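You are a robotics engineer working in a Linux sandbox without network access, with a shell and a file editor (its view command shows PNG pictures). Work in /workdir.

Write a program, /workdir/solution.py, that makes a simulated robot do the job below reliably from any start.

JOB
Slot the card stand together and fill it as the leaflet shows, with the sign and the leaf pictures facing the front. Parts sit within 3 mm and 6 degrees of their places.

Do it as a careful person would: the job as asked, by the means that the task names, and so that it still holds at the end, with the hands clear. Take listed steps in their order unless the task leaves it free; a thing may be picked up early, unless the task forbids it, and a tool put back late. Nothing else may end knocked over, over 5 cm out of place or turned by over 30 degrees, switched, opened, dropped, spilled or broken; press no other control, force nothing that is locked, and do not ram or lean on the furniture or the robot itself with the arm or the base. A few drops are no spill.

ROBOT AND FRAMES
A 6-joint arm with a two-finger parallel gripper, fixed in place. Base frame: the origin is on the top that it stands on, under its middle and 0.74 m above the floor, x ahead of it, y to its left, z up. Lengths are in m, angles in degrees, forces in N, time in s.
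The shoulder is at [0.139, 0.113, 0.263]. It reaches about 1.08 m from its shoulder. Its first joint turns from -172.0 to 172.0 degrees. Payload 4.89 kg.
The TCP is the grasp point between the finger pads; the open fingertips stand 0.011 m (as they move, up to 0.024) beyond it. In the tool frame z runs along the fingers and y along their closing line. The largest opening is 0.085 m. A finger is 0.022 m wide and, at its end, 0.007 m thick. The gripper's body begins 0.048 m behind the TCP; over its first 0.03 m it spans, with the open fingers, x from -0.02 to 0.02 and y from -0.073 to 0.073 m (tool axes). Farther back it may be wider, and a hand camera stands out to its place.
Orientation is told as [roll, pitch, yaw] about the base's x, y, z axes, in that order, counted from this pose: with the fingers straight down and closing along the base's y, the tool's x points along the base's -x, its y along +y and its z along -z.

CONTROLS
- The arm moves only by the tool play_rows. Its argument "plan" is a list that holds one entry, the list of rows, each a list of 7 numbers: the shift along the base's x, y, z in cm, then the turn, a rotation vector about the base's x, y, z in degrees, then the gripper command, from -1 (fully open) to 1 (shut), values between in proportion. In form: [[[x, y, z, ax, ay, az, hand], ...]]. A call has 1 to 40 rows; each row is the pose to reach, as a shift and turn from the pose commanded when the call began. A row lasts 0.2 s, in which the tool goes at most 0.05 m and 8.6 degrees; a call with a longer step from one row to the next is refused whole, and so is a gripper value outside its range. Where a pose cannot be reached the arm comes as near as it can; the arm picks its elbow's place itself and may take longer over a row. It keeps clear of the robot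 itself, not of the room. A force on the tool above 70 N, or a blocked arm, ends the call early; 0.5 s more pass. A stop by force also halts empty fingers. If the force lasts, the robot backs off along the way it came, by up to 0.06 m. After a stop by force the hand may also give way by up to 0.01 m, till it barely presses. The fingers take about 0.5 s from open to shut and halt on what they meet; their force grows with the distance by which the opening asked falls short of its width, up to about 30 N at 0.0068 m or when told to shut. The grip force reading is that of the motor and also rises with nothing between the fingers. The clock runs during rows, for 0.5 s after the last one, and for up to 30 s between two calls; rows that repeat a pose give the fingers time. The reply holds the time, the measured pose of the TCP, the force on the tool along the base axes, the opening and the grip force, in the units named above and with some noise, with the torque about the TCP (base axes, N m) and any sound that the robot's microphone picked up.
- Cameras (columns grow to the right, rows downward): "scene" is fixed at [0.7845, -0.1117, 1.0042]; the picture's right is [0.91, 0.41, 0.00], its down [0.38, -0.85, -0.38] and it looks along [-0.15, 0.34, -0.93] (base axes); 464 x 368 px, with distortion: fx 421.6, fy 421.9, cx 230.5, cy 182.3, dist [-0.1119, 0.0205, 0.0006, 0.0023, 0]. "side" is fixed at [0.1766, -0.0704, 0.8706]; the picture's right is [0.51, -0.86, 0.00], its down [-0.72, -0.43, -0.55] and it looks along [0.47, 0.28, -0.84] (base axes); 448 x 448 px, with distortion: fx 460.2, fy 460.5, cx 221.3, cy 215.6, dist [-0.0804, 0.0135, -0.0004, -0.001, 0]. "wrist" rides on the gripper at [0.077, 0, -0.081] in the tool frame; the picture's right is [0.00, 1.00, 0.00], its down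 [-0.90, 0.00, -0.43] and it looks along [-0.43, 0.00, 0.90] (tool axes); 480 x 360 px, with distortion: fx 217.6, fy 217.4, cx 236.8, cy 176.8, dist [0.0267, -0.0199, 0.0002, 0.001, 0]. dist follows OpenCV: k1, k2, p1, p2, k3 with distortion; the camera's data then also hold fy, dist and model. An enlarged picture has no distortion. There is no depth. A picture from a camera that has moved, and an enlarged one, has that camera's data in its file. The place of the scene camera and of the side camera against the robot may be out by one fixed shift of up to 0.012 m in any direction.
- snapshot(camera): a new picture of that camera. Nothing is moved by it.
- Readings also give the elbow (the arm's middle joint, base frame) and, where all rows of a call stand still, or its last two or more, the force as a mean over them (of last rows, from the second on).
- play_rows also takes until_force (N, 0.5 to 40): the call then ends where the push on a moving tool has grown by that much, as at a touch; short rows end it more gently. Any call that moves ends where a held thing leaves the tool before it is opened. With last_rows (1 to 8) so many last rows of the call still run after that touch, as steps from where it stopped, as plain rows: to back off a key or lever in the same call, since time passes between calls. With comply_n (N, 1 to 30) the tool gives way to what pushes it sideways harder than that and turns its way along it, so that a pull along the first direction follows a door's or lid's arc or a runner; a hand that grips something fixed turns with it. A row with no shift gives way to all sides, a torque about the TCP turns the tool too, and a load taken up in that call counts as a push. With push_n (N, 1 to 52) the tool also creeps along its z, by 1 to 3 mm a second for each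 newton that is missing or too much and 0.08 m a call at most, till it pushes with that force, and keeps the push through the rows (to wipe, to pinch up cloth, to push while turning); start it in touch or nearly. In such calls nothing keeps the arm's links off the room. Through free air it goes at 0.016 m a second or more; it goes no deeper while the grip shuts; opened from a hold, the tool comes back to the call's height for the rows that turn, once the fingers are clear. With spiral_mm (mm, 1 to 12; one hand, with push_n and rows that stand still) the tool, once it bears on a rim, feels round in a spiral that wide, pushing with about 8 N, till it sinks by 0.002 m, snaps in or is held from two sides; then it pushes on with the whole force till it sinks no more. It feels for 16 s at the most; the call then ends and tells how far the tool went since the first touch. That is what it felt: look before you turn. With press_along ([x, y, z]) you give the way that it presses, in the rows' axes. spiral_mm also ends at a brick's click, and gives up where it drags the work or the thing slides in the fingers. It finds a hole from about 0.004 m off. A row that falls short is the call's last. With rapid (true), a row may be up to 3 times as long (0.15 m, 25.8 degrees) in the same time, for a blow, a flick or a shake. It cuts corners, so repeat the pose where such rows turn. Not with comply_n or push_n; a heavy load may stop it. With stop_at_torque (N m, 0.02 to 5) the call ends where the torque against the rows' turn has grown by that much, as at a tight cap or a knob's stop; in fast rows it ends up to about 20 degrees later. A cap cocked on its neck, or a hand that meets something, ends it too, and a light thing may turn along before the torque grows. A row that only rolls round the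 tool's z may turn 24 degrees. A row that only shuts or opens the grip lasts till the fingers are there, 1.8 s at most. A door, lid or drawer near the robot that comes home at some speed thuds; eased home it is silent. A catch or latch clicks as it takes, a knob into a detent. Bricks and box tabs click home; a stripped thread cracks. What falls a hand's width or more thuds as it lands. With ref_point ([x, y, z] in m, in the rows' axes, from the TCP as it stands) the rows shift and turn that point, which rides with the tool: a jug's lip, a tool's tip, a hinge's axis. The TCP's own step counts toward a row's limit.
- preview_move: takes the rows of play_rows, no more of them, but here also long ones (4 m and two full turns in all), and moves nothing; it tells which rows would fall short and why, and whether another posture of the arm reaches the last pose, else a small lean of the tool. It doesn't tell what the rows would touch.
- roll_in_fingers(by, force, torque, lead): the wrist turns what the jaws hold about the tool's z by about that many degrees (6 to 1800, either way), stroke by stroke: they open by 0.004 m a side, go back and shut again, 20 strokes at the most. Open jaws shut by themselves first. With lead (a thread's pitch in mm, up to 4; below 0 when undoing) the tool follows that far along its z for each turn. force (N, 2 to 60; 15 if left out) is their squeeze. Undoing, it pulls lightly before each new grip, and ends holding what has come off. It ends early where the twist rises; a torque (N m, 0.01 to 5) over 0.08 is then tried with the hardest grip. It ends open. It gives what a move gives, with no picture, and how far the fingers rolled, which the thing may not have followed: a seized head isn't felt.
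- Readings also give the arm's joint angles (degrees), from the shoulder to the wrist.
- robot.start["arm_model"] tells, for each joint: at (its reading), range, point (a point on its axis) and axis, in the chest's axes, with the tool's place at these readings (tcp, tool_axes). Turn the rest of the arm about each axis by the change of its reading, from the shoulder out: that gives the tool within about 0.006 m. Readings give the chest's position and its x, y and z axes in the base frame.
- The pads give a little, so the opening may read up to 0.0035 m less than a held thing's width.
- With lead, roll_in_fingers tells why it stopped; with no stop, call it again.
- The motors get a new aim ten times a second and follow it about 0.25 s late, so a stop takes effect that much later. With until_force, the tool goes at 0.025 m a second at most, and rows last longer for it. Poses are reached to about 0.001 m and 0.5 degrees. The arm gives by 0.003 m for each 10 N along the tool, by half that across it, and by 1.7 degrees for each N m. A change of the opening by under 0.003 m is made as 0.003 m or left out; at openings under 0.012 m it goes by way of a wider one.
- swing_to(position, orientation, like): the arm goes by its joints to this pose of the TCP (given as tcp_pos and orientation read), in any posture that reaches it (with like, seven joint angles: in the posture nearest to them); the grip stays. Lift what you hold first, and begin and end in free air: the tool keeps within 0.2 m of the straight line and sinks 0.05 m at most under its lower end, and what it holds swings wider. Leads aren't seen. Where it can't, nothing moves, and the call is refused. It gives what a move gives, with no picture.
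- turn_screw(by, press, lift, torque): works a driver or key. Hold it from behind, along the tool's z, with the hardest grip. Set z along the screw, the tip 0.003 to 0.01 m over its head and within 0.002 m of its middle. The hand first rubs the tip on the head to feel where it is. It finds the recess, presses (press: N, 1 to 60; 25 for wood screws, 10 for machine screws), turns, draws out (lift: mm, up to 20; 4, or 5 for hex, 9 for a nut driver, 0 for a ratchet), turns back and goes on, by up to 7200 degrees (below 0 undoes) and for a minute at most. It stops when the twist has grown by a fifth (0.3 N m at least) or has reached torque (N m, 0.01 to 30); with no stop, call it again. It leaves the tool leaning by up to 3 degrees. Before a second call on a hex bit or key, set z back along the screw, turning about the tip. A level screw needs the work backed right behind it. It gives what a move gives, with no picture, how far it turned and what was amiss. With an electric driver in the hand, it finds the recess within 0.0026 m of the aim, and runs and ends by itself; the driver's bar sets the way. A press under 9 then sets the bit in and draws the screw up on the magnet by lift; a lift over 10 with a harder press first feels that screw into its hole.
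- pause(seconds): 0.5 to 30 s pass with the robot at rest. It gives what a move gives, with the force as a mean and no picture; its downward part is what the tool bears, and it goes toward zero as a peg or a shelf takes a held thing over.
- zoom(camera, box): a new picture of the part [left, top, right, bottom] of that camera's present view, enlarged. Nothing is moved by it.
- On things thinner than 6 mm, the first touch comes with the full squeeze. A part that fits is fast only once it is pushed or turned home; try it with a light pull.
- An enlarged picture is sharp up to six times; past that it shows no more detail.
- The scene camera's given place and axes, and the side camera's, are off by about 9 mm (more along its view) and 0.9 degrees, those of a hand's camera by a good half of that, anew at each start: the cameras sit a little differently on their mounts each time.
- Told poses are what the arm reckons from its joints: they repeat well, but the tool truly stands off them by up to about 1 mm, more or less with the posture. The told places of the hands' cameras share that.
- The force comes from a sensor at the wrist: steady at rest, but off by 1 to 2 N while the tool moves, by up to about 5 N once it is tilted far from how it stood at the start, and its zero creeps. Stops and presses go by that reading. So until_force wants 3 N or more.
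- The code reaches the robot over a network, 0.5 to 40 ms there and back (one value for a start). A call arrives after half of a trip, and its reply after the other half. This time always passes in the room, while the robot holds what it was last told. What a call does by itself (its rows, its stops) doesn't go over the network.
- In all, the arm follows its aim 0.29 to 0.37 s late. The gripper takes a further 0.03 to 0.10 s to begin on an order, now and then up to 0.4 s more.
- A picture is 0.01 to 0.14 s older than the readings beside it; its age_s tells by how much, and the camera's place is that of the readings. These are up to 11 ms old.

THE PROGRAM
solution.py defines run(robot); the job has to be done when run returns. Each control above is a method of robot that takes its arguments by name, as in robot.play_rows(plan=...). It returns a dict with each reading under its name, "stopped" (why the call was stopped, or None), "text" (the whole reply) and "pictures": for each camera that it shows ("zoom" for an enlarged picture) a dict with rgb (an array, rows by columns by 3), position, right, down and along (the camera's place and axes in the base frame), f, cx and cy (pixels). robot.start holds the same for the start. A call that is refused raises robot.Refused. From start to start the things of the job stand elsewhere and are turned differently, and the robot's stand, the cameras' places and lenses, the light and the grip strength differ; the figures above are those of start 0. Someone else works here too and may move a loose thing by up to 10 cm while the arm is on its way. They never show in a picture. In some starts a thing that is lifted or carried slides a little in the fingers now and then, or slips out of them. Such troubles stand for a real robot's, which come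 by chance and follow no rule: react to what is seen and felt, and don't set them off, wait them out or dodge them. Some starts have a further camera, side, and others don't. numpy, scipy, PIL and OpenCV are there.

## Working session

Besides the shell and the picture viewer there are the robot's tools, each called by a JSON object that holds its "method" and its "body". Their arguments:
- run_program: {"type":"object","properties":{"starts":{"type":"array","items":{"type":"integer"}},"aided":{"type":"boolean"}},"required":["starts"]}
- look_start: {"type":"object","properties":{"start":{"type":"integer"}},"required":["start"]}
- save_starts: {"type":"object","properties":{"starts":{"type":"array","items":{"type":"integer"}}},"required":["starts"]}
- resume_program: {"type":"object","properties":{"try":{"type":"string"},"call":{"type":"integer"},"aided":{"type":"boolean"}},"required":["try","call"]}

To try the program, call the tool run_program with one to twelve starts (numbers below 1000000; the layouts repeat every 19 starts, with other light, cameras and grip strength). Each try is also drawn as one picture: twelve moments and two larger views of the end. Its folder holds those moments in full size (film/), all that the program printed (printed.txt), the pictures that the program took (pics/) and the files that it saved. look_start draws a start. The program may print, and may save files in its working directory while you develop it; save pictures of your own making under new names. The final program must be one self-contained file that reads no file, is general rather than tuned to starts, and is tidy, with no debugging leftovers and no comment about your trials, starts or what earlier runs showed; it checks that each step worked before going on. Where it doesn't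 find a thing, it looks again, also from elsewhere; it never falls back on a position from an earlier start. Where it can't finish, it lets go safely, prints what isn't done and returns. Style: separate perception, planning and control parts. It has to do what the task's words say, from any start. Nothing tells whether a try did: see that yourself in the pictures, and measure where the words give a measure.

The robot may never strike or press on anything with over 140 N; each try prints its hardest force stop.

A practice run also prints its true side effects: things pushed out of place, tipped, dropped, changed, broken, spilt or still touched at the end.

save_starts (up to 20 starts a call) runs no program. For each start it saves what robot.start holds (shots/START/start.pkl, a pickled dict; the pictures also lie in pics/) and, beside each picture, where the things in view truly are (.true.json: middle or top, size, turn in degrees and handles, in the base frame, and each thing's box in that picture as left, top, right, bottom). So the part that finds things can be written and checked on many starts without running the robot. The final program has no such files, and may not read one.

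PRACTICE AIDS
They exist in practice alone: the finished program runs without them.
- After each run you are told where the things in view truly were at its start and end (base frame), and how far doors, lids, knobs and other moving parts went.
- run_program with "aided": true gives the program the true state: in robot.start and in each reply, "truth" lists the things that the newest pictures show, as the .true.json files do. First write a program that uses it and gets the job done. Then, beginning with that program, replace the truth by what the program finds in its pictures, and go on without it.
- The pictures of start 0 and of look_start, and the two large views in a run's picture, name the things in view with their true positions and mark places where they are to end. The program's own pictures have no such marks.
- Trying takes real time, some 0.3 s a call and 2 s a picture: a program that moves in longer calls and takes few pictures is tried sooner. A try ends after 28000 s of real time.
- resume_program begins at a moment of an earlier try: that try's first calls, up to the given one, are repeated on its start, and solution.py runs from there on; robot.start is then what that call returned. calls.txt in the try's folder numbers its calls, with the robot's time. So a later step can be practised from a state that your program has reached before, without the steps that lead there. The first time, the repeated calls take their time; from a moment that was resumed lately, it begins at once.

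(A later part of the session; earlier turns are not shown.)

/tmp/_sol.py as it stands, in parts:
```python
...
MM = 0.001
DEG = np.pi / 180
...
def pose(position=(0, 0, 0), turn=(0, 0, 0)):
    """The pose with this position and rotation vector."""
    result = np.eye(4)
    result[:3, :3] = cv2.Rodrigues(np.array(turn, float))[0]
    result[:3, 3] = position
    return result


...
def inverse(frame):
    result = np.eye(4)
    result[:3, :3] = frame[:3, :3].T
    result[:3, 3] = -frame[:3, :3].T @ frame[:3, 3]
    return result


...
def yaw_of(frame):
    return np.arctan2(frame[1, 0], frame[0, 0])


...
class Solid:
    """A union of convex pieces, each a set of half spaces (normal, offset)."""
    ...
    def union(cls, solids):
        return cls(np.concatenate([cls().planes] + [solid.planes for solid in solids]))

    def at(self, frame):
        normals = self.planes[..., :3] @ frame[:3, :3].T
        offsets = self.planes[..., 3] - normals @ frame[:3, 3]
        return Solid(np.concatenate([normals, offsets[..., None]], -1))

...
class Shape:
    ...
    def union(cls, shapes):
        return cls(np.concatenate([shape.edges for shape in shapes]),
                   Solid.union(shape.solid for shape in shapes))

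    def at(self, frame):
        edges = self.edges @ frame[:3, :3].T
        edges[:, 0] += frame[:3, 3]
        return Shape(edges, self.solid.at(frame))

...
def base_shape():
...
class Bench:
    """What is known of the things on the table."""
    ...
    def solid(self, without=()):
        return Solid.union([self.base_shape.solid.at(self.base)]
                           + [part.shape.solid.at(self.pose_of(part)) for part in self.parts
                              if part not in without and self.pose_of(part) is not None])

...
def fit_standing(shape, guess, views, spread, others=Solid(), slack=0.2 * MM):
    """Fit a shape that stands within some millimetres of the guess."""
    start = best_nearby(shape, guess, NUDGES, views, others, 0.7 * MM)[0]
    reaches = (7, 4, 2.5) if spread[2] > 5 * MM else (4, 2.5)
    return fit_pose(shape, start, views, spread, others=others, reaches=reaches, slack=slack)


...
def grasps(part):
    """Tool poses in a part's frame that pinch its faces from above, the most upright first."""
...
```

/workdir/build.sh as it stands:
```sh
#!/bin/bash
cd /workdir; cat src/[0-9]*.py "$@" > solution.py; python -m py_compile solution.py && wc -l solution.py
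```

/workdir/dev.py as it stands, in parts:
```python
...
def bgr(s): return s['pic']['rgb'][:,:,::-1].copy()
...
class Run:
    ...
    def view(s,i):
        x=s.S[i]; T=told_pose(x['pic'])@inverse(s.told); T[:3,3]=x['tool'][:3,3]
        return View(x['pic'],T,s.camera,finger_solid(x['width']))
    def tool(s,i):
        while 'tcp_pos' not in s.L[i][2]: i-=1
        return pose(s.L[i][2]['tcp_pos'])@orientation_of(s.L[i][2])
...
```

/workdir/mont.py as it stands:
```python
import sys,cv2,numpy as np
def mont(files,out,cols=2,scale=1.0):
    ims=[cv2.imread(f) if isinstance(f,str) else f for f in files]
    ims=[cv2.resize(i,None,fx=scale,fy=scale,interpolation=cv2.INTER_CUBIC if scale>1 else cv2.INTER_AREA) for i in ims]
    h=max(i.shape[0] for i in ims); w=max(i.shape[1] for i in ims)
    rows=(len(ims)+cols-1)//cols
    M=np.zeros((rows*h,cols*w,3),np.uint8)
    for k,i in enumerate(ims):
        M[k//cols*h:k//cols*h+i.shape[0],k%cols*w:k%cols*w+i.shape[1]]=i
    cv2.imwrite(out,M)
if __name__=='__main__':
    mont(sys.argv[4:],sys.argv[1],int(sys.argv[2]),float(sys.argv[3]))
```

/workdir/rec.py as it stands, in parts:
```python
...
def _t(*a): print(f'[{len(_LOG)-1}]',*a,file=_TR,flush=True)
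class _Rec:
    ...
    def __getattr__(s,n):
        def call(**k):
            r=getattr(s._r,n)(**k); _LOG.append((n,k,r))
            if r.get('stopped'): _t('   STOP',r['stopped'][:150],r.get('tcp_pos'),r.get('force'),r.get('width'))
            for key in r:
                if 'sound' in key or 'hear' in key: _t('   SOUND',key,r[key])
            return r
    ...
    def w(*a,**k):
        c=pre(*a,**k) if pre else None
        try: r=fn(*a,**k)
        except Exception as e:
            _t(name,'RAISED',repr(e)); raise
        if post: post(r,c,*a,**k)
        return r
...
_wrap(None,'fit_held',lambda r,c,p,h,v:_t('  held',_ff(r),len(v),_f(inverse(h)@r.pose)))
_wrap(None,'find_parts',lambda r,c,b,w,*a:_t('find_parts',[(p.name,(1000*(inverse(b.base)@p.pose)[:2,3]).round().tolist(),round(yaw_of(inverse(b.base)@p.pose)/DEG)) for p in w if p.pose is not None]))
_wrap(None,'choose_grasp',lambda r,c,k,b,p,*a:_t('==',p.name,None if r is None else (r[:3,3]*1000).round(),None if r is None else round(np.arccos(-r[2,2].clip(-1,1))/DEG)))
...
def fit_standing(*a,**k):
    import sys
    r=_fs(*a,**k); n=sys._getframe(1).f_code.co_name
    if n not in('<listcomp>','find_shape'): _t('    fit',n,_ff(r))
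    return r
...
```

```bash
cd /workdir && cat $(ls -d runs/* | tail -1)/trace.txt | cut -c1-200 | sed 's/the force on the tool changed by as much.*got/touch/'
```

```text
[2]     fit fit_all 1.00/173
[2]     fit fit_all 0.82/145
[2]     fit fit_all 1.00/175
[2]     fit fit_all 0.68/119
[2]     fit fit_all 0.51/87
[2]     fit fit_all 0.60/106
[2]     fit fit_all 0.64/111
[2]     fit fit_all 0.63/98
[2]   stand 0.15 1.00/173 [-16.21   8.83   3.58  -0.44  -0.33  -0.41]
[4]     fit fit_all 1.00/188
[4]     fit fit_all 0.75/144
[4]     fit fit_all 0.58/111
[4]     fit fit_all 0.59/115
[4]     fit fit_all 0.56/108
[4]     fit fit_all 0.62/122
[4]     fit fit_all 0.61/115
[4]     fit fit_all 0.59/111
[4]   stand 0.04 1.00/188 [-2.87  2.17  1.25 -0.34  0.06  0.15]
[6]     fit fit_all 1.00/188
[6]     fit fit_all 0.73/140
[6]     fit fit_all 0.51/94
[6]     fit fit_all 0.65/123
[6]     fit fit_all 0.51/93
[6]     fit fit_all 0.60/116
[6]     fit fit_all 0.58/110
[6]     fit fit_all 0.52/101
[6]   stand 0.04 1.00/188 [-4.4   2.26 -1.18 -0.17  0.03 -0.01]
[8]     fit fit_all 1.00/188
[8]     fit fit_all 0.76/145
[8]     fit fit_all 0.61/117
[8]     fit fit_all 0.47/90
[8]     fit fit_all 0.61/116
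[8]     fit fit_all 0.62/117
[8]     fit fit_all 0.50/96
[8]     fit fit_all 0.57/107
[8]   stand 0.04 1.00/188 [11.25  3.81 -1.27 -0.15 -0.24  0.  ]
[10]     fit fit_all 1.00/172
[10]     fit fit_all 0.82/148
[10]     fit fit_all 0.55/86
[10]     fit fit_all 0.49/87
[10]     fit fit_all 0.60/118
[10]     fit fit_all 0.69/128
[10]     fit fit_all 0.57/109
[10]     fit fit_all 0.78/140
[10]   stand 0.04 1.00/172 [11.17  6.48  2.41 -0.13 -0.43  0.18]
[12]     fit fit_all 1.00/188
[12]     fit fit_all 0.75/143
[12]     fit fit_all 0.55/104
[12]     fit fit_all 0.61/116
[12]     fit fit_all 0.58/114
[12]     fit fit_all 0.44/84
[12]     fit fit_all 0.46/88
[12]     fit fit_all 0.63/124
[12]   stand 0.04 1.00/188 [ 4.24 -0.11 -0.6  -0.29 -0.17  0.01]
[12] calibrate [ 72.9   5.2 -76.9] [659.73 231.67   9.1    0.     0.     0.19] 1.00/924
[16]     fit fit_all 0.86/317
[16]     fit fit_all 0.81/344
[16]     fit fit_all 0.35/49
[16]     fit fit_all 0.55/37
[16]     fit fit_all 0.49/189
[16]     fit fit_all 0.81/344
[16]     fit fit_all 0.35/49
[16]     fit fit_all 0.55/37
[16]     fit fit_all 0.49/189
[16]     fit fit_all 0.88/166
[16]     fit fit_all 0.84/170
[16]     fit fit_all 0.80/167
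[16]     fit fit_all 0.86/148
[16]     fit fit_all 0.58/70
[16]     fit fit_all 0.94/179
[16]     fit fit_all 0.58/137
[16]     fit fit_all 0.43/75
[16]     fit fit_all 0.48/127
[16]     fit fit_all 0.88/166
[16]     fit fit_all 0.84/170
[16]     fit fit_all 0.80/167
[16]     fit fit_all 0.58/70
[16]     fit fit_all 0.94/179
[16]     fit fit_all 0.58/137
[16]     fit fit_all 0.43/75
[16]     fit fit_all 0.48/127
[16]     fit fit_all 0.88/166
[16]     fit fit_all 0.84/170
[16]     fit fit_all 0.80/167
[16]     fit fit_all 0.58/70
[16]     fit fit_all 0.58/137
[16]     fit fit_all 0.43/75
[16]     fit fit_all 0.48/127
[16]     fit fit_all 0.84/170
[16]     fit fit_all 0.80/167
[16]     fit fit_all 0.58/70
[16]     fit fit_all 0.43/75
[16]     fit fit_all 0.80/167
[16]     fit fit_all 0.58/70
[16]     fit fit_all 0.43/75
[16]     fit fit_all 0.46/31
[16]     fit fit_all 0.37/26
[16]     fit fit_all 0.46/34
[16]     fit fit_all 0.64/43
[16]     fit fit_all 0.47/58
[16]     fit fit_all 0.49/55
[16]     fit fit_all 0.52/47
[16]     fit fit_all 0.35/24
[16]     fit fit_all 0.52/38
[16]     fit fit_all 0.53/59
[16]     fit fit_all 0.43/27
[16]     fit fit_all 0.48/56
[16]     fit fit_all 0.55/36
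[16]     fit fit_all 0.61/42
[16]     fit fit_all 0.54/59
[16]     fit fit_all 0.42/46
[16]     fit fit_all 0.47/87
[16]     fit fit_all 0.64/110
[16]     fit fit_all 0.50/84
[16]     fit fit_all 0.52/71
[16]     fit fit_all 0.65/97
[16]     fit fit_all 0.53/74
[16]     fit fit_all 0.65/113
[16]     fit fit_all 0.52/61
[16]     fit fit_all 0.33/4
[16]     fit fit_all 0.26/12
[16]     fit fit_all 0.23/11
[16]     fit fit_all 0.26/5
[16] find_parts [('right stepped side', [-135.0, -22.0], 90), ('left stepped side', [-190.0, -22.0], 90), ('sign rail', [-295.0, -148.0], 0), ('plain rail 1', [-295.0, -88.0], 0), ('plain rail 2', [-2
[20]     fit fit_all 0.97/156
[20]     fit fit_all 0.55/109
[20]     fit fit_all 0.43/73
[20]     fit fit_all 0.59/114
[20]     fit fit_all 0.47/75
[20]     fit fit_all 0.49/95
[20]     fit fit_all 0.42/78
[20]     fit fit_all 0.40/72
[20]     fit fit_all 0.57/115
[20]     fit fit_all 0.40/76
[20]     fit fit_all 0.64/102
[20]     fit fit_all 0.33/51
[20]     fit fit_all 1.00/173
[20]     fit fit_all 0.66/139
[20]     fit fit_all 0.57/121
[20]     fit fit_all 0.66/123
[20]     fit fit_all 0.63/99
[20]     fit fit_all 0.72/133
[20]     fit fit_all 0.51/95
[20]     fit fit_all 0.68/131
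[20]     fit fit_all 0.47/101
[20]     fit fit_all 0.95/165
[20]     fit fit_all 0.72/134
[20]     fit fit_all 0.48/102
[20]     fit fit_all 0.55/109
[20]     fit fit_all 0.51/97
[20]     fit fit_all 0.46/79
[20]     fit fit_all 0.46/77
[20]     fit fit_all 0.41/80
[20]     fit fit_all 0.39/73
[20]     fit fit_all 0.61/114
[20]     fit fit_all 0.39/63
[20]     fit fit_all 0.97/181
[20]     fit fit_all 0.56/120
[20]     fit fit_all 0.49/99
[20]     fit fit_all 0.71/110
[20]     fit fit_all 0.46/88
[20]     fit fit_all 0.40/74
[20]     fit fit_all 0.65/121
[20]     fit fit_all 0.54/97
[20]     fit fit_all 0.56/92
[20]     fit fit_all 0.37/58
[20] find_parts [('red card box', [305.0, -94.0], 0), ('yellow card box', [165.0, 37.0], 0), ('green card box', [165.0, -93.0], 0), ('purple card box', [305.0, 36.0], 1)]
[20] == right stepped side [10.  0. 82.] 0
[22]     fit pick 0.85/100
[26]   picked w 0.0059 [-0.44 -0.1   0.48 -0.1   0.05 -0.23]
[31]   held 0.95/93 2 [ 0.55 -0.23  0.09  0.   -0.29  0.06]
[31]     fit fit_all 1.00/146
[31]   stand 0 1.00/146 [-0.17 -0.15 -0.06 -0.03 -0.04  0.01]
[37]    STOP stopped in row 7: touch [0.6958, 0.2475, 0.1112] [-1.3, 0.7, 1
[37]   insert 0.0007258120912303906 [-0.73 -0.6   0.77 -0.1   0.23 -0.34] [-1.3, 0.7, 1.0]
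[39] == left stepped side [10.  0. 82.] 0
[41]     fit pick 0.88/104
[45]   picked w 0.0059 [-0.52 -0.17  1.   -0.35  0.09 -0.3 ]
[50]   held 0.95/93 2 [ 0.71 -0.22  0.05  0.   -0.46  0.06]
[50]     fit fit_all 0.91/245
[50]   stand 0 0.91/245 [ 0.22 -0.95  0.34 -0.35  0.04 -0.32]
[56]    STOP stopped in row 7: touch [0.6233, 0.247, 0.1101] [0.0, 0.2, 0.7
[56]   insert -0.00011741367174063211 [-0.19  0.13 -0.12 -0.1  -0.03  0.18] [0.0, 0.2, 0.7]
[58] == sign rail [ 0.  0. 64.] 0
[60]     fit pick 1.00/36
[64]   picked w 0.0059 [-0.73 -0.25  0.04 -0.01  0.01  0.02]
[69]   held 1.00/38 2 [-0.16 -0.18 -0.06 -0.   -0.07  0.15]
[69]     fit fit_all 0.95/443
[69]   stand 0 0.95/443 [-0.18 -0.77  0.28 -0.38 -0.09  0.1 ]
[75]    STOP stopped in row 14: touch [0.6595, 0.1833, 0.1041] [-0.5, 1.2, 
[75]   insert -0.0003871949361916316 [ 0.44  0.33 -0.39 -0.   -0.13 -0.14] [-0.5, 1.2, 1.0]
[77] == plain rail 1 [ 0.  0. 64.] 0
[79]     fit pick 0.83/32
[83]   picked w 0.0059 [-1.65  0.01  0.    0.06  0.   -0.11]
[88]   held 0.97/37 2 [ 1.15 -0.13  0.04 -0.   -0.14  0.17]
[88]     fit fit_all 0.93/495
[88]   stand 0 0.93/495 [ 0.19  0.05 -0.17 -0.3  -0.17 -0.05]
[94]    STOP stopped in row 14: touch [0.6591, 0.2092, 0.1242] [-0.1, 0.7, 
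[94]   insert 9.660760581423067e-05 [ 0.23  0.11  0.1  -0.1   0.04 -0.08] [-0.1, 0.7, 2.4]
[96] == plain rail 2 [ 0.  0. 64.] 0
[98]     fit pick 0.83/32
[102]   picked w 0.0059 [-0.57 -0.23  0.   -0.02  0.    0.04]
[107]   held 0.97/37 2 [ 0.54 -0.14  0.63  0.   -0.4   0.15]
[107]     fit fit_all 0.91/525
[107]   stand 0 0.91/525 [ 0.28 -0.2  -0.04 -0.27 -0.16  0.01]
[113]   insert -0.0003094728034824801 [-0.19  0.94 -0.31  0.2  -0.1  -0.  ] [-0.9, 1.0, 4.6]
[115] == plain rail 3 [ 0.  0. 64.] 0
[117]     fit pick 0.96/35
[121]   picked w 0.0059 [-0.29 -0.22 -0.    0.02 -0.   -0.04]
[126]   held 1.00/38 2 [-0.15 -0.17  0.69 -0.   -0.15  0.15]
[126]     fit fit_all 0.91/544
[126]   stand 0 0.91/544 [-0.11  0.38  0.03 -0.25 -0.11 -0.02]
[132]   insert -0.0002586965745391412 [ 0.52  0.51 -0.26  0.1  -0.11  0.22] [-0.8, 0.0, 4.6]
[134] == plain rail 4 [ 0.  0. 64.] 0
[136]     fit pick 1.00/36
[140]   picked w 0.0059 [-0.43 -0.33  0.01  0.05  0.   -0.21]
[145]   held 1.00/38 2 [-0.31 -0.17  0.87 -0.   -0.02  0.14]
[145]     fit fit_all 0.90/531
[145]   stand 0 0.90/531 [ 0.19  0.38 -0.14  0.02 -0.12 -0.13]
[151]    STOP stopped in row 14: touch [0.6612, 0.2875, 0.1833] [-0.9, -0.4
[151]   insert 0.00013051782276643498 [ 0.89  0.26  0.13  0.3  -0.02 -0.16] [-0.9, -0.4, 1.9]
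[153] == red card box [-8.  0. 85.] 8
[155]     fit pick 1.00/90
[159]   picked w 0.0148 [ 0.37  0.17 -0.28  0.17 -0.11 -0.  ]
[164]   held 0.96/74 2 [-0.13  0.08  0.99  0.01 -0.32  0.09]
[164]     fit fit_all 0.85/565
[164]   stand 0 0.85/565 [-0.26 -0.19 -0.26 -0.2  -0.09  0.08]
[170]    STOP stopped in row 17: touch [0.6529, 0.1959, 0.1649] [-1.0, 0.3,
[170]   insert -0.0003097531674923215 [ 0.32 -0.4  -0.34 -0.09  0.21 -0.  ] [-1.0, 0.3, 2.3]
[172] == yellow card box [ 0.  0. 84.] 0
[174]     fit pick 1.00/67
[178]   picked w 0.0148 [-0.01  0.11  0.06  0.1  -0.02 -0.2 ]
[183]   held 0.91/67 2 [ 1.02 -0.17 -0.39 -0.01 -0.68 -0.06]
[183]     fit fit_all 0.82/366
[183]   stand 0 0.82/366 [ 0.18 -0.34  0.4  -0.23 -0.13  0.  ]
[189]   insert -0.0013052681438726066 [ 0.12  0.29 -1.31  0.09  0.04 -0.04] [-1.1, 0.3, 2.6]
[191] == green card box [ 0.  0. 84.] 0
[193]     fit pick 0.97/66
[197]   picked w 0.0148 [ 0.04  0.58  0.04  0.   -0.05  0.13]
[202]   held 0.99/69 2 [-0.18  0.12  1.   -0.   -0.12  0.07]
[202]     fit fit_all 0.92/265
[202]   stand 0 0.92/265 [ 0.14  0.64 -0.45 -0.03 -0.2  -0.08]
[208]    STOP stopped in row 17: touch [0.6597, 0.2487, 0.2029] [-1.0, 0.2,
[208]   insert -0.0004933388739148115 [-0.16  0.3  -0.49 -0.   -0.03 -0.23] [-1.0, 0.2, 1.6]
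[210] == purple card box [-8.  0. 85.] 8
[212]     fit pick 1.00/90
[216]   picked w 0.0148 [ 0.4  -0.28 -0.25 -0.35 -0.16 -0.63]
[221]   held 1.00/78 2 [ 0.45 -0.05  0.5   0.   -0.5  -0.02]
[221]     fit fit_all 0.88/320
[221]   stand 0 0.88/320 [-0.24 -0.61 -0.01 -0.21 -0.1   0.06]
[227]    STOP stopped in row 17: touch [0.652, 0.2747, 0.224] [-0.4, 0.2, 1
[227]   insert -0.00098072883989328 [ 0.54  0.44 -0.92 -0.2  -0.4  -0.01] [-0.4, 0.2, 1.2]
```

```bash
cd /workdir && ls runs/009_start0 && cat runs/009_start0/printed.txt | cut -c1-300 && python - <<'EOF'
s=open('rec.py').read()
s=s.replace("if n not in('<listcomp>','find_shape')","if n not in('<listcomp>','fit_all')")
s=s.replace("""            if r.get('stopped'): _t('   STOP',r['stopped'][:150],""","""            if r.get('stopped') and 'as much as was asked' not in r['stopped']: _t('   STOP',r['stopped'][:150],""")
s=s.replace("[(p.name,(1000*(inverse(b.base)@p.pose)[:2,3]).round().tolist(),round(yaw_of(inverse(b.base)@p.pose)/DEG)) for p in w if p.pose is not None]","[(p.name[:3],*(1000*(inverse(b.base)@p.pose)[:2,3]).round().astype(int).tolist(),round(yaw_of(inverse(b.base)@p.pose)/DEG)) for p in w if p.pose is not None]")
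open('rec.py','w').write(s)
EOF
./build.sh rec.py
```

```text
cal.npy
calls.txt
film
film.png
log.pkl
pics
printed.txt
solution.py
trace.txt
cpu 25 calls 231
1320 solution.py
```

{"method": "run_program", "body": {"starts": [1,2,3,4,5,6,7,8], "aided": true}}

```text
start 1: the program ran to its end; ended at 435 s after 272 calls; force stops 0; side effects: none; picture: runs/010_start1/film.png
truly, at the start (base frame, m): stand base middle [0.76, 0.231, 0.024], turned 0.0 degrees; stepped side middle [0.625, 0.208, 0.075], turned 0.0 degrees; stepped side middle [0.57, 0.208, 0.075], turned 0.0 degrees; sign rail middle [0.465, 0.082, 0.039], turned 0.0 degrees; plain rail middle [0.465, 0.142, 0.039], turned 0.0 degrees; plain rail middle [0.465, 0.202, 0.039], turned 0.0 degrees; plain rail middle [0.465, 0.262, 0.039], turned 0.0 degrees; plain rail middle [0.465, 0.322, 0.039], turned 0.0 degrees; red card box middle [1.065, 0.137, 0.048], turned 0.0 degrees; yellow card box middle [0.925, 0.267, 0.048], turned 0.0 degrees; green card box middle [0.925, 0.137, 0.048], turned 0.0 degrees; purple card box middle [1.065, 0.267, 0.048], turned 0.0 degrees; felt pad middle [0.237, 0.177, 0.024], turned 0.0 degrees; red leaf blotter middle [0.237, 0.275, 0.024], turned 0.0 degrees; green leaf blotter middle [0.237, 0.373, 0.024], turned 0.0 degrees; wing nut middle [0.108, 0.18, 0.019], turned 90.0 degrees
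truly, at the end (base frame, m): stand base middle [0.76, 0.228, 0.024], turned 0.0 degrees; stepped side middle [0.796, 0.235, 0.094], turned 0.0 degrees; stepped side middle [0.724, 0.235, 0.094], turned 0.0 degrees; sign rail middle [0.76, 0.182, 0.07], turned 0.0 degrees; plain rail middle [0.76, 0.208, 0.09], turned 0.0 degrees; plain rail middle [0.76, 0.234, 0.11], turned 0.0 degrees; plain rail middle [0.76, 0.26, 0.13], turned 0.0 degrees; plain rail middle [0.761, 0.286, 0.15], turned 0.0 degrees; red card box middle [0.759, 0.195, 0.119], turned 0.0 degrees; yellow card box middle [0.759, 0.22, 0.139], turned 0.0 degrees; green card box middle [0.76, 0.246, 0.159], turned 0.0 degrees; purple card box middle [1.063, 0.267, 0.048], turned -1.0 degrees; grey project board middle [0.76, 0.207, 0.014], turned 0.0 degrees; card stand leaflet middle [0.754, 0.519, 0.133], turned -6.0 degrees
Not done: the arm was stopped on its way: stopped in row 7: the held thing left the tool; the commanded pose is now the measured one
cpu 44 calls 273

start 2: the program ran to its end; ended at 241 s after 141 calls; force stops 0; side effects: none; picture: runs/010_start2/film.png
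truly, at the start (base frame, m): stand base middle [0.76, 0.23, 0.024], turned 0.0 degrees; stepped side middle [0.625, 0.208, 0.075], turned 0.0 degrees; stepped side middle [0.57, 0.208, 0.075], turned 0.0 degrees; sign rail middle [0.465, 0.082, 0.039], turned 0.0 degrees; plain rail middle [0.465, 0.142, 0.039], turned 0.0 degrees; plain rail middle [0.465, 0.202, 0.039], turned 0.0 degrees; plain rail middle [0.465, 0.262, 0.039], turned 0.0 degrees; plain rail middle [0.465, 0.322, 0.039], turned 0.0 degrees; red card box middle [1.065, 0.137, 0.048], turned 0.0 degrees; yellow card box middle [0.925, 0.267, 0.048], turned 0.0 degrees; green card box middle [0.925, 0.137, 0.048], turned 0.0 degrees; purple card box middle [1.065, 0.267, 0.048], turned 0.0 degrees; felt pad middle [0.237, 0.177, 0.024], turned 0.0 degrees; grey project board middle [0.76, 0.207, 0.014], turned 0.0 degrees; red leaf blotter middle [0.237, 0.275, 0.024], turned 0.0 degrees; green leaf blotter middle [0.237, 0.373, 0.024], turned 0.0 degrees
truly, at the end (base frame, m): stand base middle [0.76, 0.228, 0.024], turned 0.0 degrees; stepped side middle [0.796, 0.235, 0.094], turned 0.0 degrees; stepped side middle [0.724, 0.235, 0.094], turned 1.0 degrees; sign rail middle [0.761, 0.182, 0.07], turned 0.0 degrees; plain rail middle [0.76, 0.208, 0.09], turned 1.0 degrees; plain rail middle [0.76, 0.234, 0.11], turned 0.0 degrees; plain rail middle [0.465, 0.262, 0.039], turned 0.0 degrees; plain rail middle [0.465, 0.322, 0.039], turned 0.0 degrees; red card box middle [1.065, 0.137, 0.048], turned 0.0 degrees; yellow card box middle [0.925, 0.267, 0.048], turned 0.0 degrees; green card box middle [0.925, 0.137, 0.048], turned 0.0 degrees; purple card box middle [1.065, 0.267, 0.048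], turned 0.0 degrees; grey project board middle [0.76, 0.207, 0.014], turned 0.0 degrees; card stand leaflet middle [0.691, 0.49, 0.133], turned 2.0 degrees
Not done: the plain rail 3 slipped out
cpu 31 calls 142

start 3: the program ran to its end; ended at 402 s after 270 calls; force stops 0; side effects: none; picture: runs/010_start3/film.png
truly, at the start (base frame, m): stand base middle [0.76, 0.23, 0.024], turned 0.0 degrees; stepped side middle [0.625, 0.208, 0.075], turned 0.0 degrees; stepped side middle [0.57, 0.208, 0.075], turned 0.0 degrees; sign rail middle [0.465, 0.082, 0.039], turned 0.0 degrees; plain rail middle [0.465, 0.142, 0.039], turned 0.0 degrees; plain rail middle [0.465, 0.202, 0.039], turned 0.0 degrees; plain rail middle [0.465, 0.262, 0.039], turned 0.0 degrees; plain rail middle [0.465, 0.322, 0.039], turned 0.0 degrees; red card box middle [1.065, 0.137, 0.048], turned 0.0 degrees; yellow card box middle [0.925, 0.267, 0.048], turned 0.0 degrees; green card box middle [0.925, 0.137, 0.048], turned 0.0 degrees; purple card box middle [1.065, 0.267, 0.048], turned 0.0 degrees; grey project board middle [0.76, 0.207, 0.014], turned 0.0 degrees
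truly, at the end (base frame, m): stand base middle [0.76, 0.227, 0.024], turned 0.0 degrees; stepped side middle [0.797, 0.234, 0.094], turned 0.0 degrees; stepped side middle [0.725, 0.234, 0.094], turned 0.0 degrees; sign rail middle [0.76, 0.181, 0.07], turned 0.0 degrees; plain rail middle [0.76, 0.207, 0.09], turned 0.0 degrees; plain rail middle [0.761, 0.233, 0.11], turned 0.0 degrees; plain rail middle [0.76, 0.259, 0.13], turned 0.0 degrees; plain rail middle [0.761, 0.285, 0.15], turned 0.0 degrees; red card box middle [0.759, 0.194, 0.119], turned 0.0 degrees; yellow card box middle [0.76, 0.219, 0.139], turned 0.0 degrees; green card box middle [0.76, 0.245, 0.159], turned 0.0 degrees; purple card box middle [0.76, 0.272, 0.179], turned -1.0 degrees; grey project board middle [0.76, 0.207, 0.014], turned 0.0 degrees; card stand leaflet middle [0.803, 0.511, 0.133], turned -1.0 degrees
cpu 40 calls 271

start 4: the program ran to its end; ended at 429 s after 264 calls; force stops 0; side effects: none; picture: runs/010_start4/film.png
truly, at the start (base frame, m): stand base middle [0.71, 0.23, 0.024], turned 0.0 degrees; stepped side middle [0.575, 0.208, 0.075], turned 0.0 degrees; stepped side middle [0.52, 0.208, 0.075], turned 0.0 degrees; sign rail middle [0.415, 0.082, 0.039], turned 0.0 degrees; plain rail middle [0.415, 0.142, 0.039], turned 0.0 degrees; plain rail middle [0.415, 0.202, 0.039], turned 0.0 degrees; plain rail middle [0.415, 0.262, 0.039], turned 0.0 degrees; plain rail middle [0.415, 0.322, 0.039], turned 0.0 degrees; red card box middle [1.015, 0.137, 0.048], turned 0.0 degrees; yellow card box middle [0.875, 0.267, 0.048], turned 0.0 degrees; green card box middle [0.875, 0.137, 0.048], turned 0.0 degrees; purple card box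 middle [1.015, 0.267, 0.048], turned 0.0 degrees
truly, at the end (base frame, m): stand base middle [0.71, 0.228, 0.024], turned 0.0 degrees; stepped side middle [0.746, 0.235, 0.094], turned 0.0 degrees; stepped side middle [0.674, 0.235, 0.094], turned 0.0 degrees; sign rail middle [0.71, 0.182, 0.07], turned 0.0 degrees; plain rail middle [0.71, 0.208, 0.09], turned 0.0 degrees; plain rail middle [0.71, 0.234, 0.11], turned 0.0 degrees; plain rail middle [0.71, 0.26, 0.13], turned 0.0 degrees; plain rail middle [0.71, 0.286, 0.15], turned 0.0 degrees; red card box middle [0.709, 0.195, 0.119], turned 0.0 degrees; yellow card box middle [0.709, 0.221, 0.139], turned 0.0 degrees; green card box middle [0.709, 0.247, 0.159], turned 0.0 degrees; purple card box middle [0.709, 0.273, 0.179], turned 0.0 degrees; grey project board middle [0.71, 0.207, 0.014], turned 0.0 degrees; card stand leaflet middle [0.619, 0.513, 0.133], turned 0.0 degrees
cpu 44 calls 265

start 5: the program ran to its end; ended at 473 s after 284 calls; force stops 0; side effects: none; picture: runs/010_start5/film.png
truly, at the start (base frame, m): stand base middle [0.63, -0.322, 0.024], turned -45.0 degrees; stepped side middle [0.518, -0.243, 0.075], turned -45.0 degrees; stepped side middle [0.479, -0.204, 0.075], turned -45.0 degrees; sign rail middle [0.316, -0.22, 0.039], turned -45.0 degrees; plain rail middle [0.358, -0.177, 0.039], turned -45.0 degrees; plain rail middle [0.4, -0.135, 0.039], turned -45.0 degrees; plain rail middle [0.443, -0.092, 0.039], turned -45.0 degrees; plain rail middle [0.485, -0.049, 0.039], turned -45.0 degrees; red card box middle [0.78, -0.603, 0.048], turned -45.0 degrees; yellow card box middle [0.773, -0.412, 0.048], turned -45.0 degrees; green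 card box middle [0.681, -0.505, 0.048], turned -45.0 degrees; purple card box middle [0.872, -0.511, 0.048], turned -45.0 degrees; card stand leaflet middle [0.76, -0.035, 0.133], turned -37.0 degrees; green leaf blotter middle [0.361, 0.167, 0.024], turned -45.0 degrees; red leaf blotter middle [0.291, 0.098, 0.024], turned -45.0 degrees
truly, at the end (base frame, m): stand base middle [0.629, -0.323, 0.024], turned -45.0 degrees; stepped side middle [0.66, -0.343, 0.094], turned -45.0 degrees; stepped side middle [0.609, -0.292, 0.094], turned -45.0 degrees; sign rail middle [0.597, -0.356, 0.07], turned -45.0 degrees; plain rail middle [0.615, -0.337, 0.09], turned -45.0 degrees; plain rail middle [0.633, -0.319, 0.11], turned -45.0 degrees; plain rail middle [0.652, -0.3, 0.13], turned -45.0 degrees; plain rail middle [0.67, -0.282, 0.15], turned -45.0 degrees; red card box middle [0.605, -0.346, 0.119], turned -45.0 degrees; yellow card box middle [0.624, -0.327, 0.139], turned -45.0 degrees; green card box middle [0.641, -0.311, 0.159], turned -45.0 degrees; purple card box middle [0.66, -0.291, 0.179], turned -45.0 degrees; grey project board middle [0.613, -0.339, 0.014], turned -45.0 degrees; card stand leaflet middle [0.76, -0.035, 0.133], turned -37.0 degrees
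cpu 48 calls 285

start 6: the program ran to its end; ended at 447 s after 284 calls; force stops 0; side effects: none; picture: runs/010_start6/film.png
truly, at the start (base frame, m): stand base middle [0.624, -0.316, 0.024], turned -44.0 degrees; stepped side middle [0.511, -0.239, 0.075], turned -44.0 degrees; stepped side middle [0.471, -0.201, 0.075], turned -44.0 degrees; sign rail middle [0.308, -0.22, 0.039], turned -44.0 degrees; plain rail middle [0.35, -0.176, 0.039], turned -44.0 degrees; plain rail middle [0.391, -0.133, 0.039], turned -44.0 degrees; plain rail middle [0.433, -0.09, 0.039], turned -44.0 degrees; plain rail middle [0.474, -0.046, 0.039], turned -44.0 degrees; red card box middle [0.78, -0.595, 0.048], turned -44.0 degrees; yellow card box middle [0.769, -0.404, 0.048], turned -44.0 degrees; green card box middle [0.679, -0.498, 0.048], turned -44.0 degrees; purple card box middle [0.87, -0.501, 0.048], turned -44.0 degrees
truly, at the end (base frame, m): stand base middle [0.623, -0.317, 0.024], turned -44.0 degrees; stepped side middle [0.654, -0.337, 0.094], turned -44.0 degrees; stepped side middle [0.602, -0.287, 0.094], turned -44.0 degrees; sign rail middle [0.592, -0.351, 0.07], turned -44.0 degrees; plain rail middle [0.627, -0.313, 0.11], turned -44.0 degrees; plain rail middle [0.61, -0.332, 0.09], turned -43.0 degrees; plain rail middle [0.645, -0.294, 0.13], turned -44.0 degrees; plain rail middle [0.663, -0.275, 0.15], turned -43.0 degrees; red card box middle [0.6, -0.342, 0.119], turned -43.0 degrees; yellow card box middle [0.617, -0.322, 0.139], turned -44.0 degrees; green card box middle [0.636, -0.304, 0.159], turned -44.0 degrees; purple card box middle [0.653, -0.285, 0.179], turned -44.0 degrees; grey project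 board middle [0.608, -0.333, 0.014], turned -44.0 degrees; card stand leaflet middle [0.885, -0.18, 0.133], turned -42.0 degrees
cpu 44 calls 285

start 7: the program ran to its end; ended at 116 s after 66 calls; force stops 0; side effects: stand side0 is still touched; picture: runs/010_start7/film.png
truly, at the start (base frame, m): stand base middle [0.636, -0.311, 0.024], turned -45.0 degrees; stepped side middle [0.524, -0.231, 0.075], turned -45.0 degrees; stepped side middle [0.486, -0.192, 0.075], turned -45.0 degrees; sign rail middle [0.322, -0.207, 0.039], turned -45.0 degrees; plain rail middle [0.365, -0.165, 0.039], turned -45.0 degrees; plain rail middle [0.407, -0.122, 0.039], turned -45.0 degrees; plain rail middle [0.45, -0.08, 0.039], turned -45.0 degrees; plain rail middle [0.492, -0.038, 0.039], turned -45.0 degrees; red card box middle [0.784, -0.593, 0.048], turned -45.0 degrees; yellow card box middle [0.778, -0.402, 0.048], turned -45.0 degrees; green card box middle [0.686, -0.494, 0.048], turned -45.0 degrees; purple card box middle [0.877, -0.502, 0.048], turned -45.0 degrees; green leaf blotter middle [0.361, 0.167, 0.024], turned -45.0 degrees; red leaf blotter middle [0.291, 0.098, 0.024], turned -45.0 degrees; leaf press leaflet middle [0.346, 0.452, 0.133], turned -45.0 degrees; felt pad middle [0.222, 0.028, 0.024], turned -45.0 degrees
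truly, at the end (base frame, m): stand base middle [0.635, -0.313, 0.024], turned -45.0 degrees; stepped side middle [0.665, -0.334, 0.125], turned -45.0 degrees; stepped side middle [0.486, -0.192, 0.075], turned -45.0 degrees; sign rail middle [0.322, -0.207, 0.039], turned -45.0 degrees; plain rail middle [0.365, -0.165, 0.039], turned -45.0 degrees; plain rail middle [0.407, -0.122, 0.039], turned -45.0 degrees; plain rail middle [0.45, -0.08, 0.039], turned -45.0 degrees; plain rail middle [0.492, -0.038, 0.039], turned -45.0 degrees; red card box middle [0.784, -0.593, 0.048], turned -45.0 degrees; yellow card box middle [0.778, -0.402, 0.048], turned -45.0 degrees; green card box middle [0.686, -0.494, 0.048], turned -45.0 degrees; purple card box middle [0.877, -0.502, 0.048], turned -45.0 degrees; grey project board middle [0.619, -0.328, 0.014], turned -45.0 degrees; card stand leaflet middle [0.838, -0.09, 0.133], turned -57.0 degrees
Not done: the right stepped side didn't go in
cpu 27 calls 67

start 8: the program ran to its end; ended at 419 s after 270 calls; force stops 0; side effects: none; picture: runs/010_start8/film.png
truly, at the start (base frame, m): stand base middle [0.76, 0.23, 0.024], turned 0.0 degrees; stepped side middle [0.625, 0.208, 0.075], turned 0.0 degrees; stepped side middle [0.57, 0.208, 0.075], turned 0.0 degrees; sign rail middle [0.465, 0.082, 0.039], turned 0.0 degrees; plain rail middle [0.465, 0.142, 0.039], turned 0.0 degrees; plain rail middle [0.465, 0.202, 0.039], turned 0.0 degrees; plain rail middle [0.465, 0.262, 0.039], turned 0.0 degrees; plain rail middle [0.465, 0.322, 0.039], turned 0.0 degrees; red card box middle [1.065, 0.137, 0.048], turned 0.0 degrees; yellow card box middle [0.925, 0.267, 0.048], turned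 0.0 degrees; green card box middle [0.925, 0.137, 0.048], turned 0.0 degrees; purple card box middle [1.065, 0.267, 0.048], turned 0.0 degrees; felt pad middle [0.237, 0.177, 0.024], turned 0.0 degrees; red leaf blotter middle [0.237, 0.275, 0.024], turned 0.0 degrees
truly, at the end (base frame, m): stand base middle [0.759, 0.227, 0.024], turned 0.0 degrees; stepped side middle [0.796, 0.234, 0.094], turned 0.0 degrees; stepped side middle [0.724, 0.235, 0.094], turned 0.0 degrees; sign rail middle [0.759, 0.181, 0.07], turned 0.0 degrees; plain rail middle [0.759, 0.207, 0.09], turned 0.0 degrees; plain rail middle [0.759, 0.233, 0.11], turned 0.0 degrees; plain rail middle [0.76, 0.259, 0.13], turned 0.0 degrees; plain rail middle [0.76, 0.285, 0.15], turned 0.0 degrees; red card box middle [0.757, 0.194, 0.119], turned 0.0 degrees; yellow card box middle [0.758, 0.22, 0.139], turned 0.0 degrees; green card box middle [0.759, 0.246, 0.159], turned 0.0 degrees; purple card box middle [0.759, 0.271, 0.179], turned -1.0 degrees; grey project board middle [0.76, 0.207, 0.014], turned 0.0 degrees; card stand leaflet middle [0.81, 0.498, 0.133], turned 3.0 degrees
cpu 40 calls 271
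```

```bash
cd /workdir && for k in 7; do echo "--- $k"; grep -v 'stand 0\.' runs/010_start$k/trace.txt | cut -c1-190; done; for k in 1 2; do echo "--- $k"; tail -7 runs/010_start$k/trace.txt | cut -c1-230; done; echo; grep -v 'stand 0\.' runs/010_start5/trace.txt | cut -c1-150 | grep -v picked
```

```text
--- 7
[12] calibrate [ 79.2  -2.9 -88.9] [ 635.59 -311.49    9.24    0.      0.    -45.35] 1.00/939
[16] find_parts [('rig', -134, -24, 90), ('lef', -189, -24, 90), ('sig', -294, -150, 0), ('pla', -294, -90, 0), ('pla', -295, -30, 0), ('pla', -295, 31, 0)]
[20] find_parts [('red', 306, -92, 0), ('yel', 165, 38, 0), ('gre', 165, -92, -1), ('pur', 305, 37, 1)]
[24] find_parts []
[28] find_parts [('pla', -295, 90, 0)]
[28] == right stepped side [10.  0. 82.] 0
[30]     fit pick 0.79/158
[34]   picked w 0.006 [-1.12  0.05  1.58 -0.14  0.31 -0.01]
[39]   held 0.84/95 2 [ 1.83  0.01 -0.65  0.   -0.6  -0.36]
[39]   stand 0 1.00/129 [-0.09  0.38 -0.08 -0.   -0.02  0.04]
[45]   insert 0.008155104880609595 [ 1.09 -0.47  8.12 -0.2  -0.25 -0.05] [-1.0, -0.1, -1.0]
[49]   held 0.83/93 2 [ 0.01 -0.03  0.11 -0.   -0.11 -0.06]
[49]   stand 0 1.00/143 [ 0.41 -0.08 -0.11 -0.02 -0.02 -0.07]
[55]   insert 0.008494792247082855 [ 0.65 -0.38  8.49 -0.3  -0.05  0.07] [-0.8, 0.3, -0.7]
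[59]   held 0.83/93 2 [ 0.05 -0.    0.01  0.   -0.06 -0.05]
[59]   stand 0 1.00/143 [ 0.56 -0.56 -0.11 -0.02 -0.03 -0.06]
[65]   insert 0.009020335420918416 [ 0.24 -0.04  9.   -0.2  -0.11  0.07] [-0.2, 0.4, -0.5]
[66] place RAISED Setback("the right stepped side didn't go in")
--- 1
[262]   insert -0.0009693058822357603 [-0.06 -0.34 -0.97 -0.28 -0.02 -0.02] [-0.1, 0.8, 3.0]
[264] == purple card box [-46.   0.  86.] 26
[266]     fit pick 1.00/90
[270]   picked w 0.015 [-0.26  0.45 -0.3  -0.16 -0.14 -0.69]
[272]    STOP stopped in row 7: the held thing left the tool; the commanded pose is now the measured one [0.9822, 0.2669, 0.2621] [-0.5, 1.6, -0.2] 0.0
[272] carry RAISED Setback('the arm was stopped on its way: stopped in row 7: the held thing left the tool; the commanded pose is now the measured one')
[272] place RAISED Setback('the arm was stopped on its way: stopped in row 7: the held thing left the tool; the commanded pose is now the measured one')
--- 2
[131]   insert -0.00010923416543492936 [ 0.77 -0.3  -0.11  0.1  -0.06 -0.03] [-0.2, 0.1, 1.4]
[133] == plain rail 3 [ 0.  0. 64.] 0
[135]     fit pick 0.99/63
[139]   picked w 0.0059 [ 0.29 -0.14  0.28 -0.07  0.02  0.02]
[140]    STOP stopped in row 5: the held thing left the tool; the commanded pose is now the measured one [0.465, 0.2618, 0.0974] [-0.1, -0.3, 0.3] 0.0
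[141] aim RAISED Setback('the plain rail 3 slipped out')
[141] place RAISED Setback('the plain rail 3 slipped out')

[12] calibrate [ 81.   -2.4 -79. ] [ 629.86 -322.13    9.16    0.      0.    -45.1 ] 1.00/916
[16] find_parts [('rig', -135, -25, 90), ('lef', -189, -24, 90), ('sig', -295, -150, 0), ('pla', -294, -90, 0), ('pla', -295, -30, 0)]
[20] find_parts [('red', 305, -92, 0), ('yel', 166, 38, 0), ('gre', 165, -92, -1), ('pur', 305, 37, 1)]
[24] find_parts []
[28] find_parts [('pla', -295, 28, 0)]
[32] find_parts []
[36] find_parts []
[40] find_parts []
[40] == right stepped side [10.  0. 82.] 0
[42]     fit pick 0.84/172
[51]   held 0.83/82 2 [ 0.64  0.53 -0.9   0.    0.05 -0.23]
[51]   stand 0 0.99/131 [-0.19  0.45 -0.24 -0.01 -0.02  0.02]
[57]   insert 0.00033659607606201236 [ 1.03  0.2   0.33  0.3  -0.06 -0.05] [0.2, 0.3, 1.6]
[59] == left stepped side [10.  0. 82.] 0
[61]     fit pick 0.84/171
[70]   held 0.95/92 2 [ 1.82  0.53 -1.16  0.01 -0.48 -0.21]
[70]   stand 0 0.89/239 [ 0.2  -0.1   0.58 -0.37 -0.12 -0.05]
[76]   insert -0.00017736779717375528 [ 0.39  0.24 -0.17 -0.09  0.04  0.03] [0.1, 0.3, 1.0]
[78] == sign rail [ 0.  0. 64.] 0
[80]     fit pick 0.92/57
[89]   held 1.00/34 2 [ 0.34  0.53 -1.07 -0.   -0.22 -0.29]
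[89]   stand 0 0.96/446 [ 0.29 -0.01 -0.27 -0.48  0.01  0.14]
[95]   insert 0.00029917737556749147 [-0.55  0.55  0.3  -0.2   0.33  0.01] [0.4, 0.7, 1.5]
[97] == plain rail 1 [ 0.  0. 64.] 0
[99]     fit pick 0.96/61
[108]   held 0.97/33 2 [-0.18  0.45  0.39 -0.   -0.26 -0.3 ]
[108]   stand 0 0.98/500 [-0.27 -0.17 -0.16 -0.48 -0.01 -0.11]
[114]   insert 0.001554853276402507 [ 0.02  0.42  1.56  0.4  -0.2  -0.19] [1.0, 0.5, 1.5]
[116] == plain rail 2 [ 0.  0. 64.] 0
[118]     fit pick 0.83/32
[127]   held 0.71/30 2 [ 2.15  0.4  -2.55  0.01 -5.02 -0.23]
[127]   stand 0 0.95/589 [ 0.15 -0.57  0.09 -0.46 -0.12 -0.15]
[133]   insert 0.0006573654706577836 [ 0.99  0.72  0.64  0.   -0.23  0.13] [0.4, 0.4, 0.3]
[135] == plain rail 3 [ 0.  0. 64.] 0
[137]     fit pick 1.00/36
[146]   held 1.00/33 2 [-0.01  0.54 -0.47 -0.   -0.07 -0.29]
[146]   stand 0 0.93/577 [ 0.15 -0.05  0.06 -0.48 -0.13  0.07]
[152]   insert 0.01040666060933465 [-0.36  0.82 10.41  0.2  -0.17 -0.  ] [0.9, 0.7, -0.3]
[156]   held 0.94/31 2 [ 0.   -0.04  0.02  0.   -0.01 -0.02]
[156]   stand 0 0.92/571 [-0.14 -0.09 -0.16 -0.5  -0.03  0.01]
[162]   insert 0.0002896056698667715 [ 0.51  1.31  0.3   0.4   0.12 -0.03] [1.1, 1.3, 2.0]
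[168] find_parts [('pla', -295, 90, 0)]
[168] == plain rail 4 [ 0.  0. 64.] 0
[170]     fit pick 0.73/51
[179]   held 0.73/53 2 [ 1.21  0.43  1.41  0.01  1.27 -0.2 ]
[179]   stand 0 0.91/551 [ 0.04 -0.09  0.39 -0.37 -0.08 -0.07]
[185]   insert 0.009586855910161923 [-0.04  0.5   9.59 -0.09 -0.    0.04] [0.9, 0.9, 0.0]
[189]   held 1.00/44 2 [ 1.21  0.08 -1.58  0.02 -0.41 -0.13]
[189]   stand 0 0.89/549 [-0.3   0.28 -0.22 -0.39 -0.05  0.08]
[195]   insert 0.010398314948001253 [ 0.2   0.3  10.41 -0.07 -0.21  0.03] [0.8, 0.8, -0.8]
[199]   held 1.00/44 2 [-0.02  0.01  0.04  0.    0.01  0.02]
[199]   stand 0 0.91/561 [-0.17 -0.43 -0.14 -0.46 -0.03 -0.06]
[205]   insert 0.0002737545416305609 [0.26 1.15 0.28 0.23 0.   0.12] [0.9, 1.0, 1.5]
[207] == red card box [-8.  0. 85.] 8
[209]     fit pick 1.00/90
[218]   held 1.00/80 2 [ 0.63  0.42 -0.26 -0.01 -0.46 -0.04]
[218]   stand 0 0.88/603 [ 0.66  0.48 -0.09 -0.24 -0.1   0.05]
[224]   insert -0.0008409074459544696 [ 0.78  0.84 -0.8   0.29 -0.28  0.07] [0.3, 1.1, 4.0]
[226] == yellow card box [ 0.  0. 84.] 0
[228]     fit pick 1.00/90
[237]   held 0.91/70 2 [ 0.76  0.5  -0.06 -0.01 -0.47 -0.12]
[237]   stand 0 0.84/423 [ 0.22 -0.02  0.45 -0.26 -0.14  0.01]
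[243]   insert -0.0015384866831941457 [ 0.51  0.83 -1.54  0.29 -0.14  0.04] [-0.1, 0.9, 3.0]
[245] == green card box [ 0.  0. 84.] 0
[247]     fit pick 1.00/90
[256]   held 1.00/75 2 [ 0.19  0.44  0.7  -0.02 -0.23 -0.1 ]
[256]   stand 0 0.90/342 [ 0.03 -0.29  0.1  -0.33 -0.2  -0.05]
[262]   insert -0.0017376701811152584 [ 0.25 -0.57 -1.74 -0.12 -0.17  0.12] [-0.1, 0.2, 1.0]
[264] == purple card box [-18.   0.  86.] 14
[266]     fit pick 1.00/90
[275]   held 1.00/86 2 [ 0.72  0.4  -0.1   0.07 -0.55 -0.28]
[275]   stand 0 0.92/389 [-0.47  0.08 -0.47 -0.33 -0.13  0.02]
[281]   insert -0.0009811554097674813 [ 0.81  0.54 -0.87 -0.13 -0.36  0.17] [0.3, 0.7, 0.8]
```

```bash
cd /workdir && cat > t14.py <<'EOF'
from dev import *
import re
for run in ['009_start0']+[f'010_start{k}' for k in (1,2,3,4,5,6,8)]:
    R=Run(run); b=Bench(); b.base=R.base
    idx=[int(x) for x in re.findall(r'\[(\d+)\]   stand 0 ',R.trace)]
    marks=[int(x) for x in re.findall(r'\[(\d+)\] == ',R.trace)]
    out=[]
    for n in (1,2,3):
        i=[x for x in idx if x>marks[n]][0]
        while R.L[i-1][0]=='zoom': i-=1
        v=R.view(i); b.placed=b.parts[:n]; p=b.parts[n]
        held=p.shape.solid.at(v.tool@inverse(next(grasps(p))))
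        oth=Solid.union([held]+[q.shape.solid.at(b.base@q.seat) for q in b.placed])
        fb=fit_standing(b.base_shape,b.base,[v],[4*MM,4*MM,1*MM,.0005,.0005,.05],oth)
        for q in b.placed:
            oth=Solid.union([held,b.base_shape.solid.at(fb.pose)]+[w.shape.solid.at(fb.pose@w.seat) for w in b.placed if w is not q])
            fs=fit_standing(q.shape,fb.pose@q.seat,[v],[4*MM,4*MM,.3*MM,.0005,.0005,.05],oth)
            out.append(f'{n}{q.name[:1]}'+str((1000*(fs.pose[:3,3]-(fb.pose@q.seat)[:3,3])@fb.pose[:3,:3]).round(1)))
    print(run,*out)
EOF
python t14.py
python - <<'EOF'
from dev import *
R=Run('009_start0')
im=bgr(R.S[14])[110:358,110:300]
mont([cv2.resize(im,None,fx=4,fy=4,interpolation=cv2.INTER_CUBIC)],'/tmp/m.png',1)
EOF
```

```text
009_start0 1r[ 0.2  1.4 -0.1] 2r[-0.3  1.2  0.4] 2l[-0.1  1.2  0. ] 3r[-0.3  0.9  0.3] 3l[-0.1  1.1 -0. ] 3s[ 0.3  0.7 -0. ]
010_start1 1r[ 0.1  1.  -0.1] 2r[-0.4  1.2  0.1] 2l[-0.2  1.3 -0.1] 3r[-0.6  1.1  0.2] 3l[-0.4  1.1  0. ] 3s[-0.6  0.7 -0. ]
010_start2 1r[ 0.1  1.  -0. ] 2r[-0.1  1.   0.3] 2l[0.1 1.2 0.1] 3r[-0.1  0.8  0.3] 3l[0.1 1.  0. ] 3s[ 0.4  0.7 -0.1]
010_start3 1r[-0.2  1.  -0.1] 2r[-0.2  1.3  0.1] 2l[-0.   1.3  0. ] 3r[-0.4  1.1  0.2] 3l[-0.1  1.3 -0.1] 3s[-0.   0.8 -0.1]
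010_start4 1r[ 0.2  1.1 -0.1] 2r[-0.4  1.2  0. ] 2l[-0.1  1.1 -0.1] 3r[-0.4  0.9  0.1] 3l[-0.1  0.9 -0. ] 3s[-0.   0.6 -0. ]
010_start5 1r[-0.1  1.2 -0.1] 2r[2.1 1.4 0.2] 2l[ 2.4  1.4 -0. ] 3r[1.7 1.2 0.3] 3l[2.  1.3 0.1] 3s[ 1.8  0.9 -0.1]
010_start6 1r[ 0.2  1.  -0.1] 2r[-0.1  1.2  0.2] 2l[-0.2  1.2  0.1] 3r[-0.3  1.1  0.3] 3l[0.  1.3 0.1] 3s[ 0.5  0.6 -0.1]
010_start8 1r[ 0.3  1.1 -0.1] 2r[-0.3  1.   0.3] 2l[0.  1.2 0.1] 3r[-0.4  0.9  0.4] 3l[-0.1  1.1  0.2] 3s[-0.3  0.6  0. ]
```

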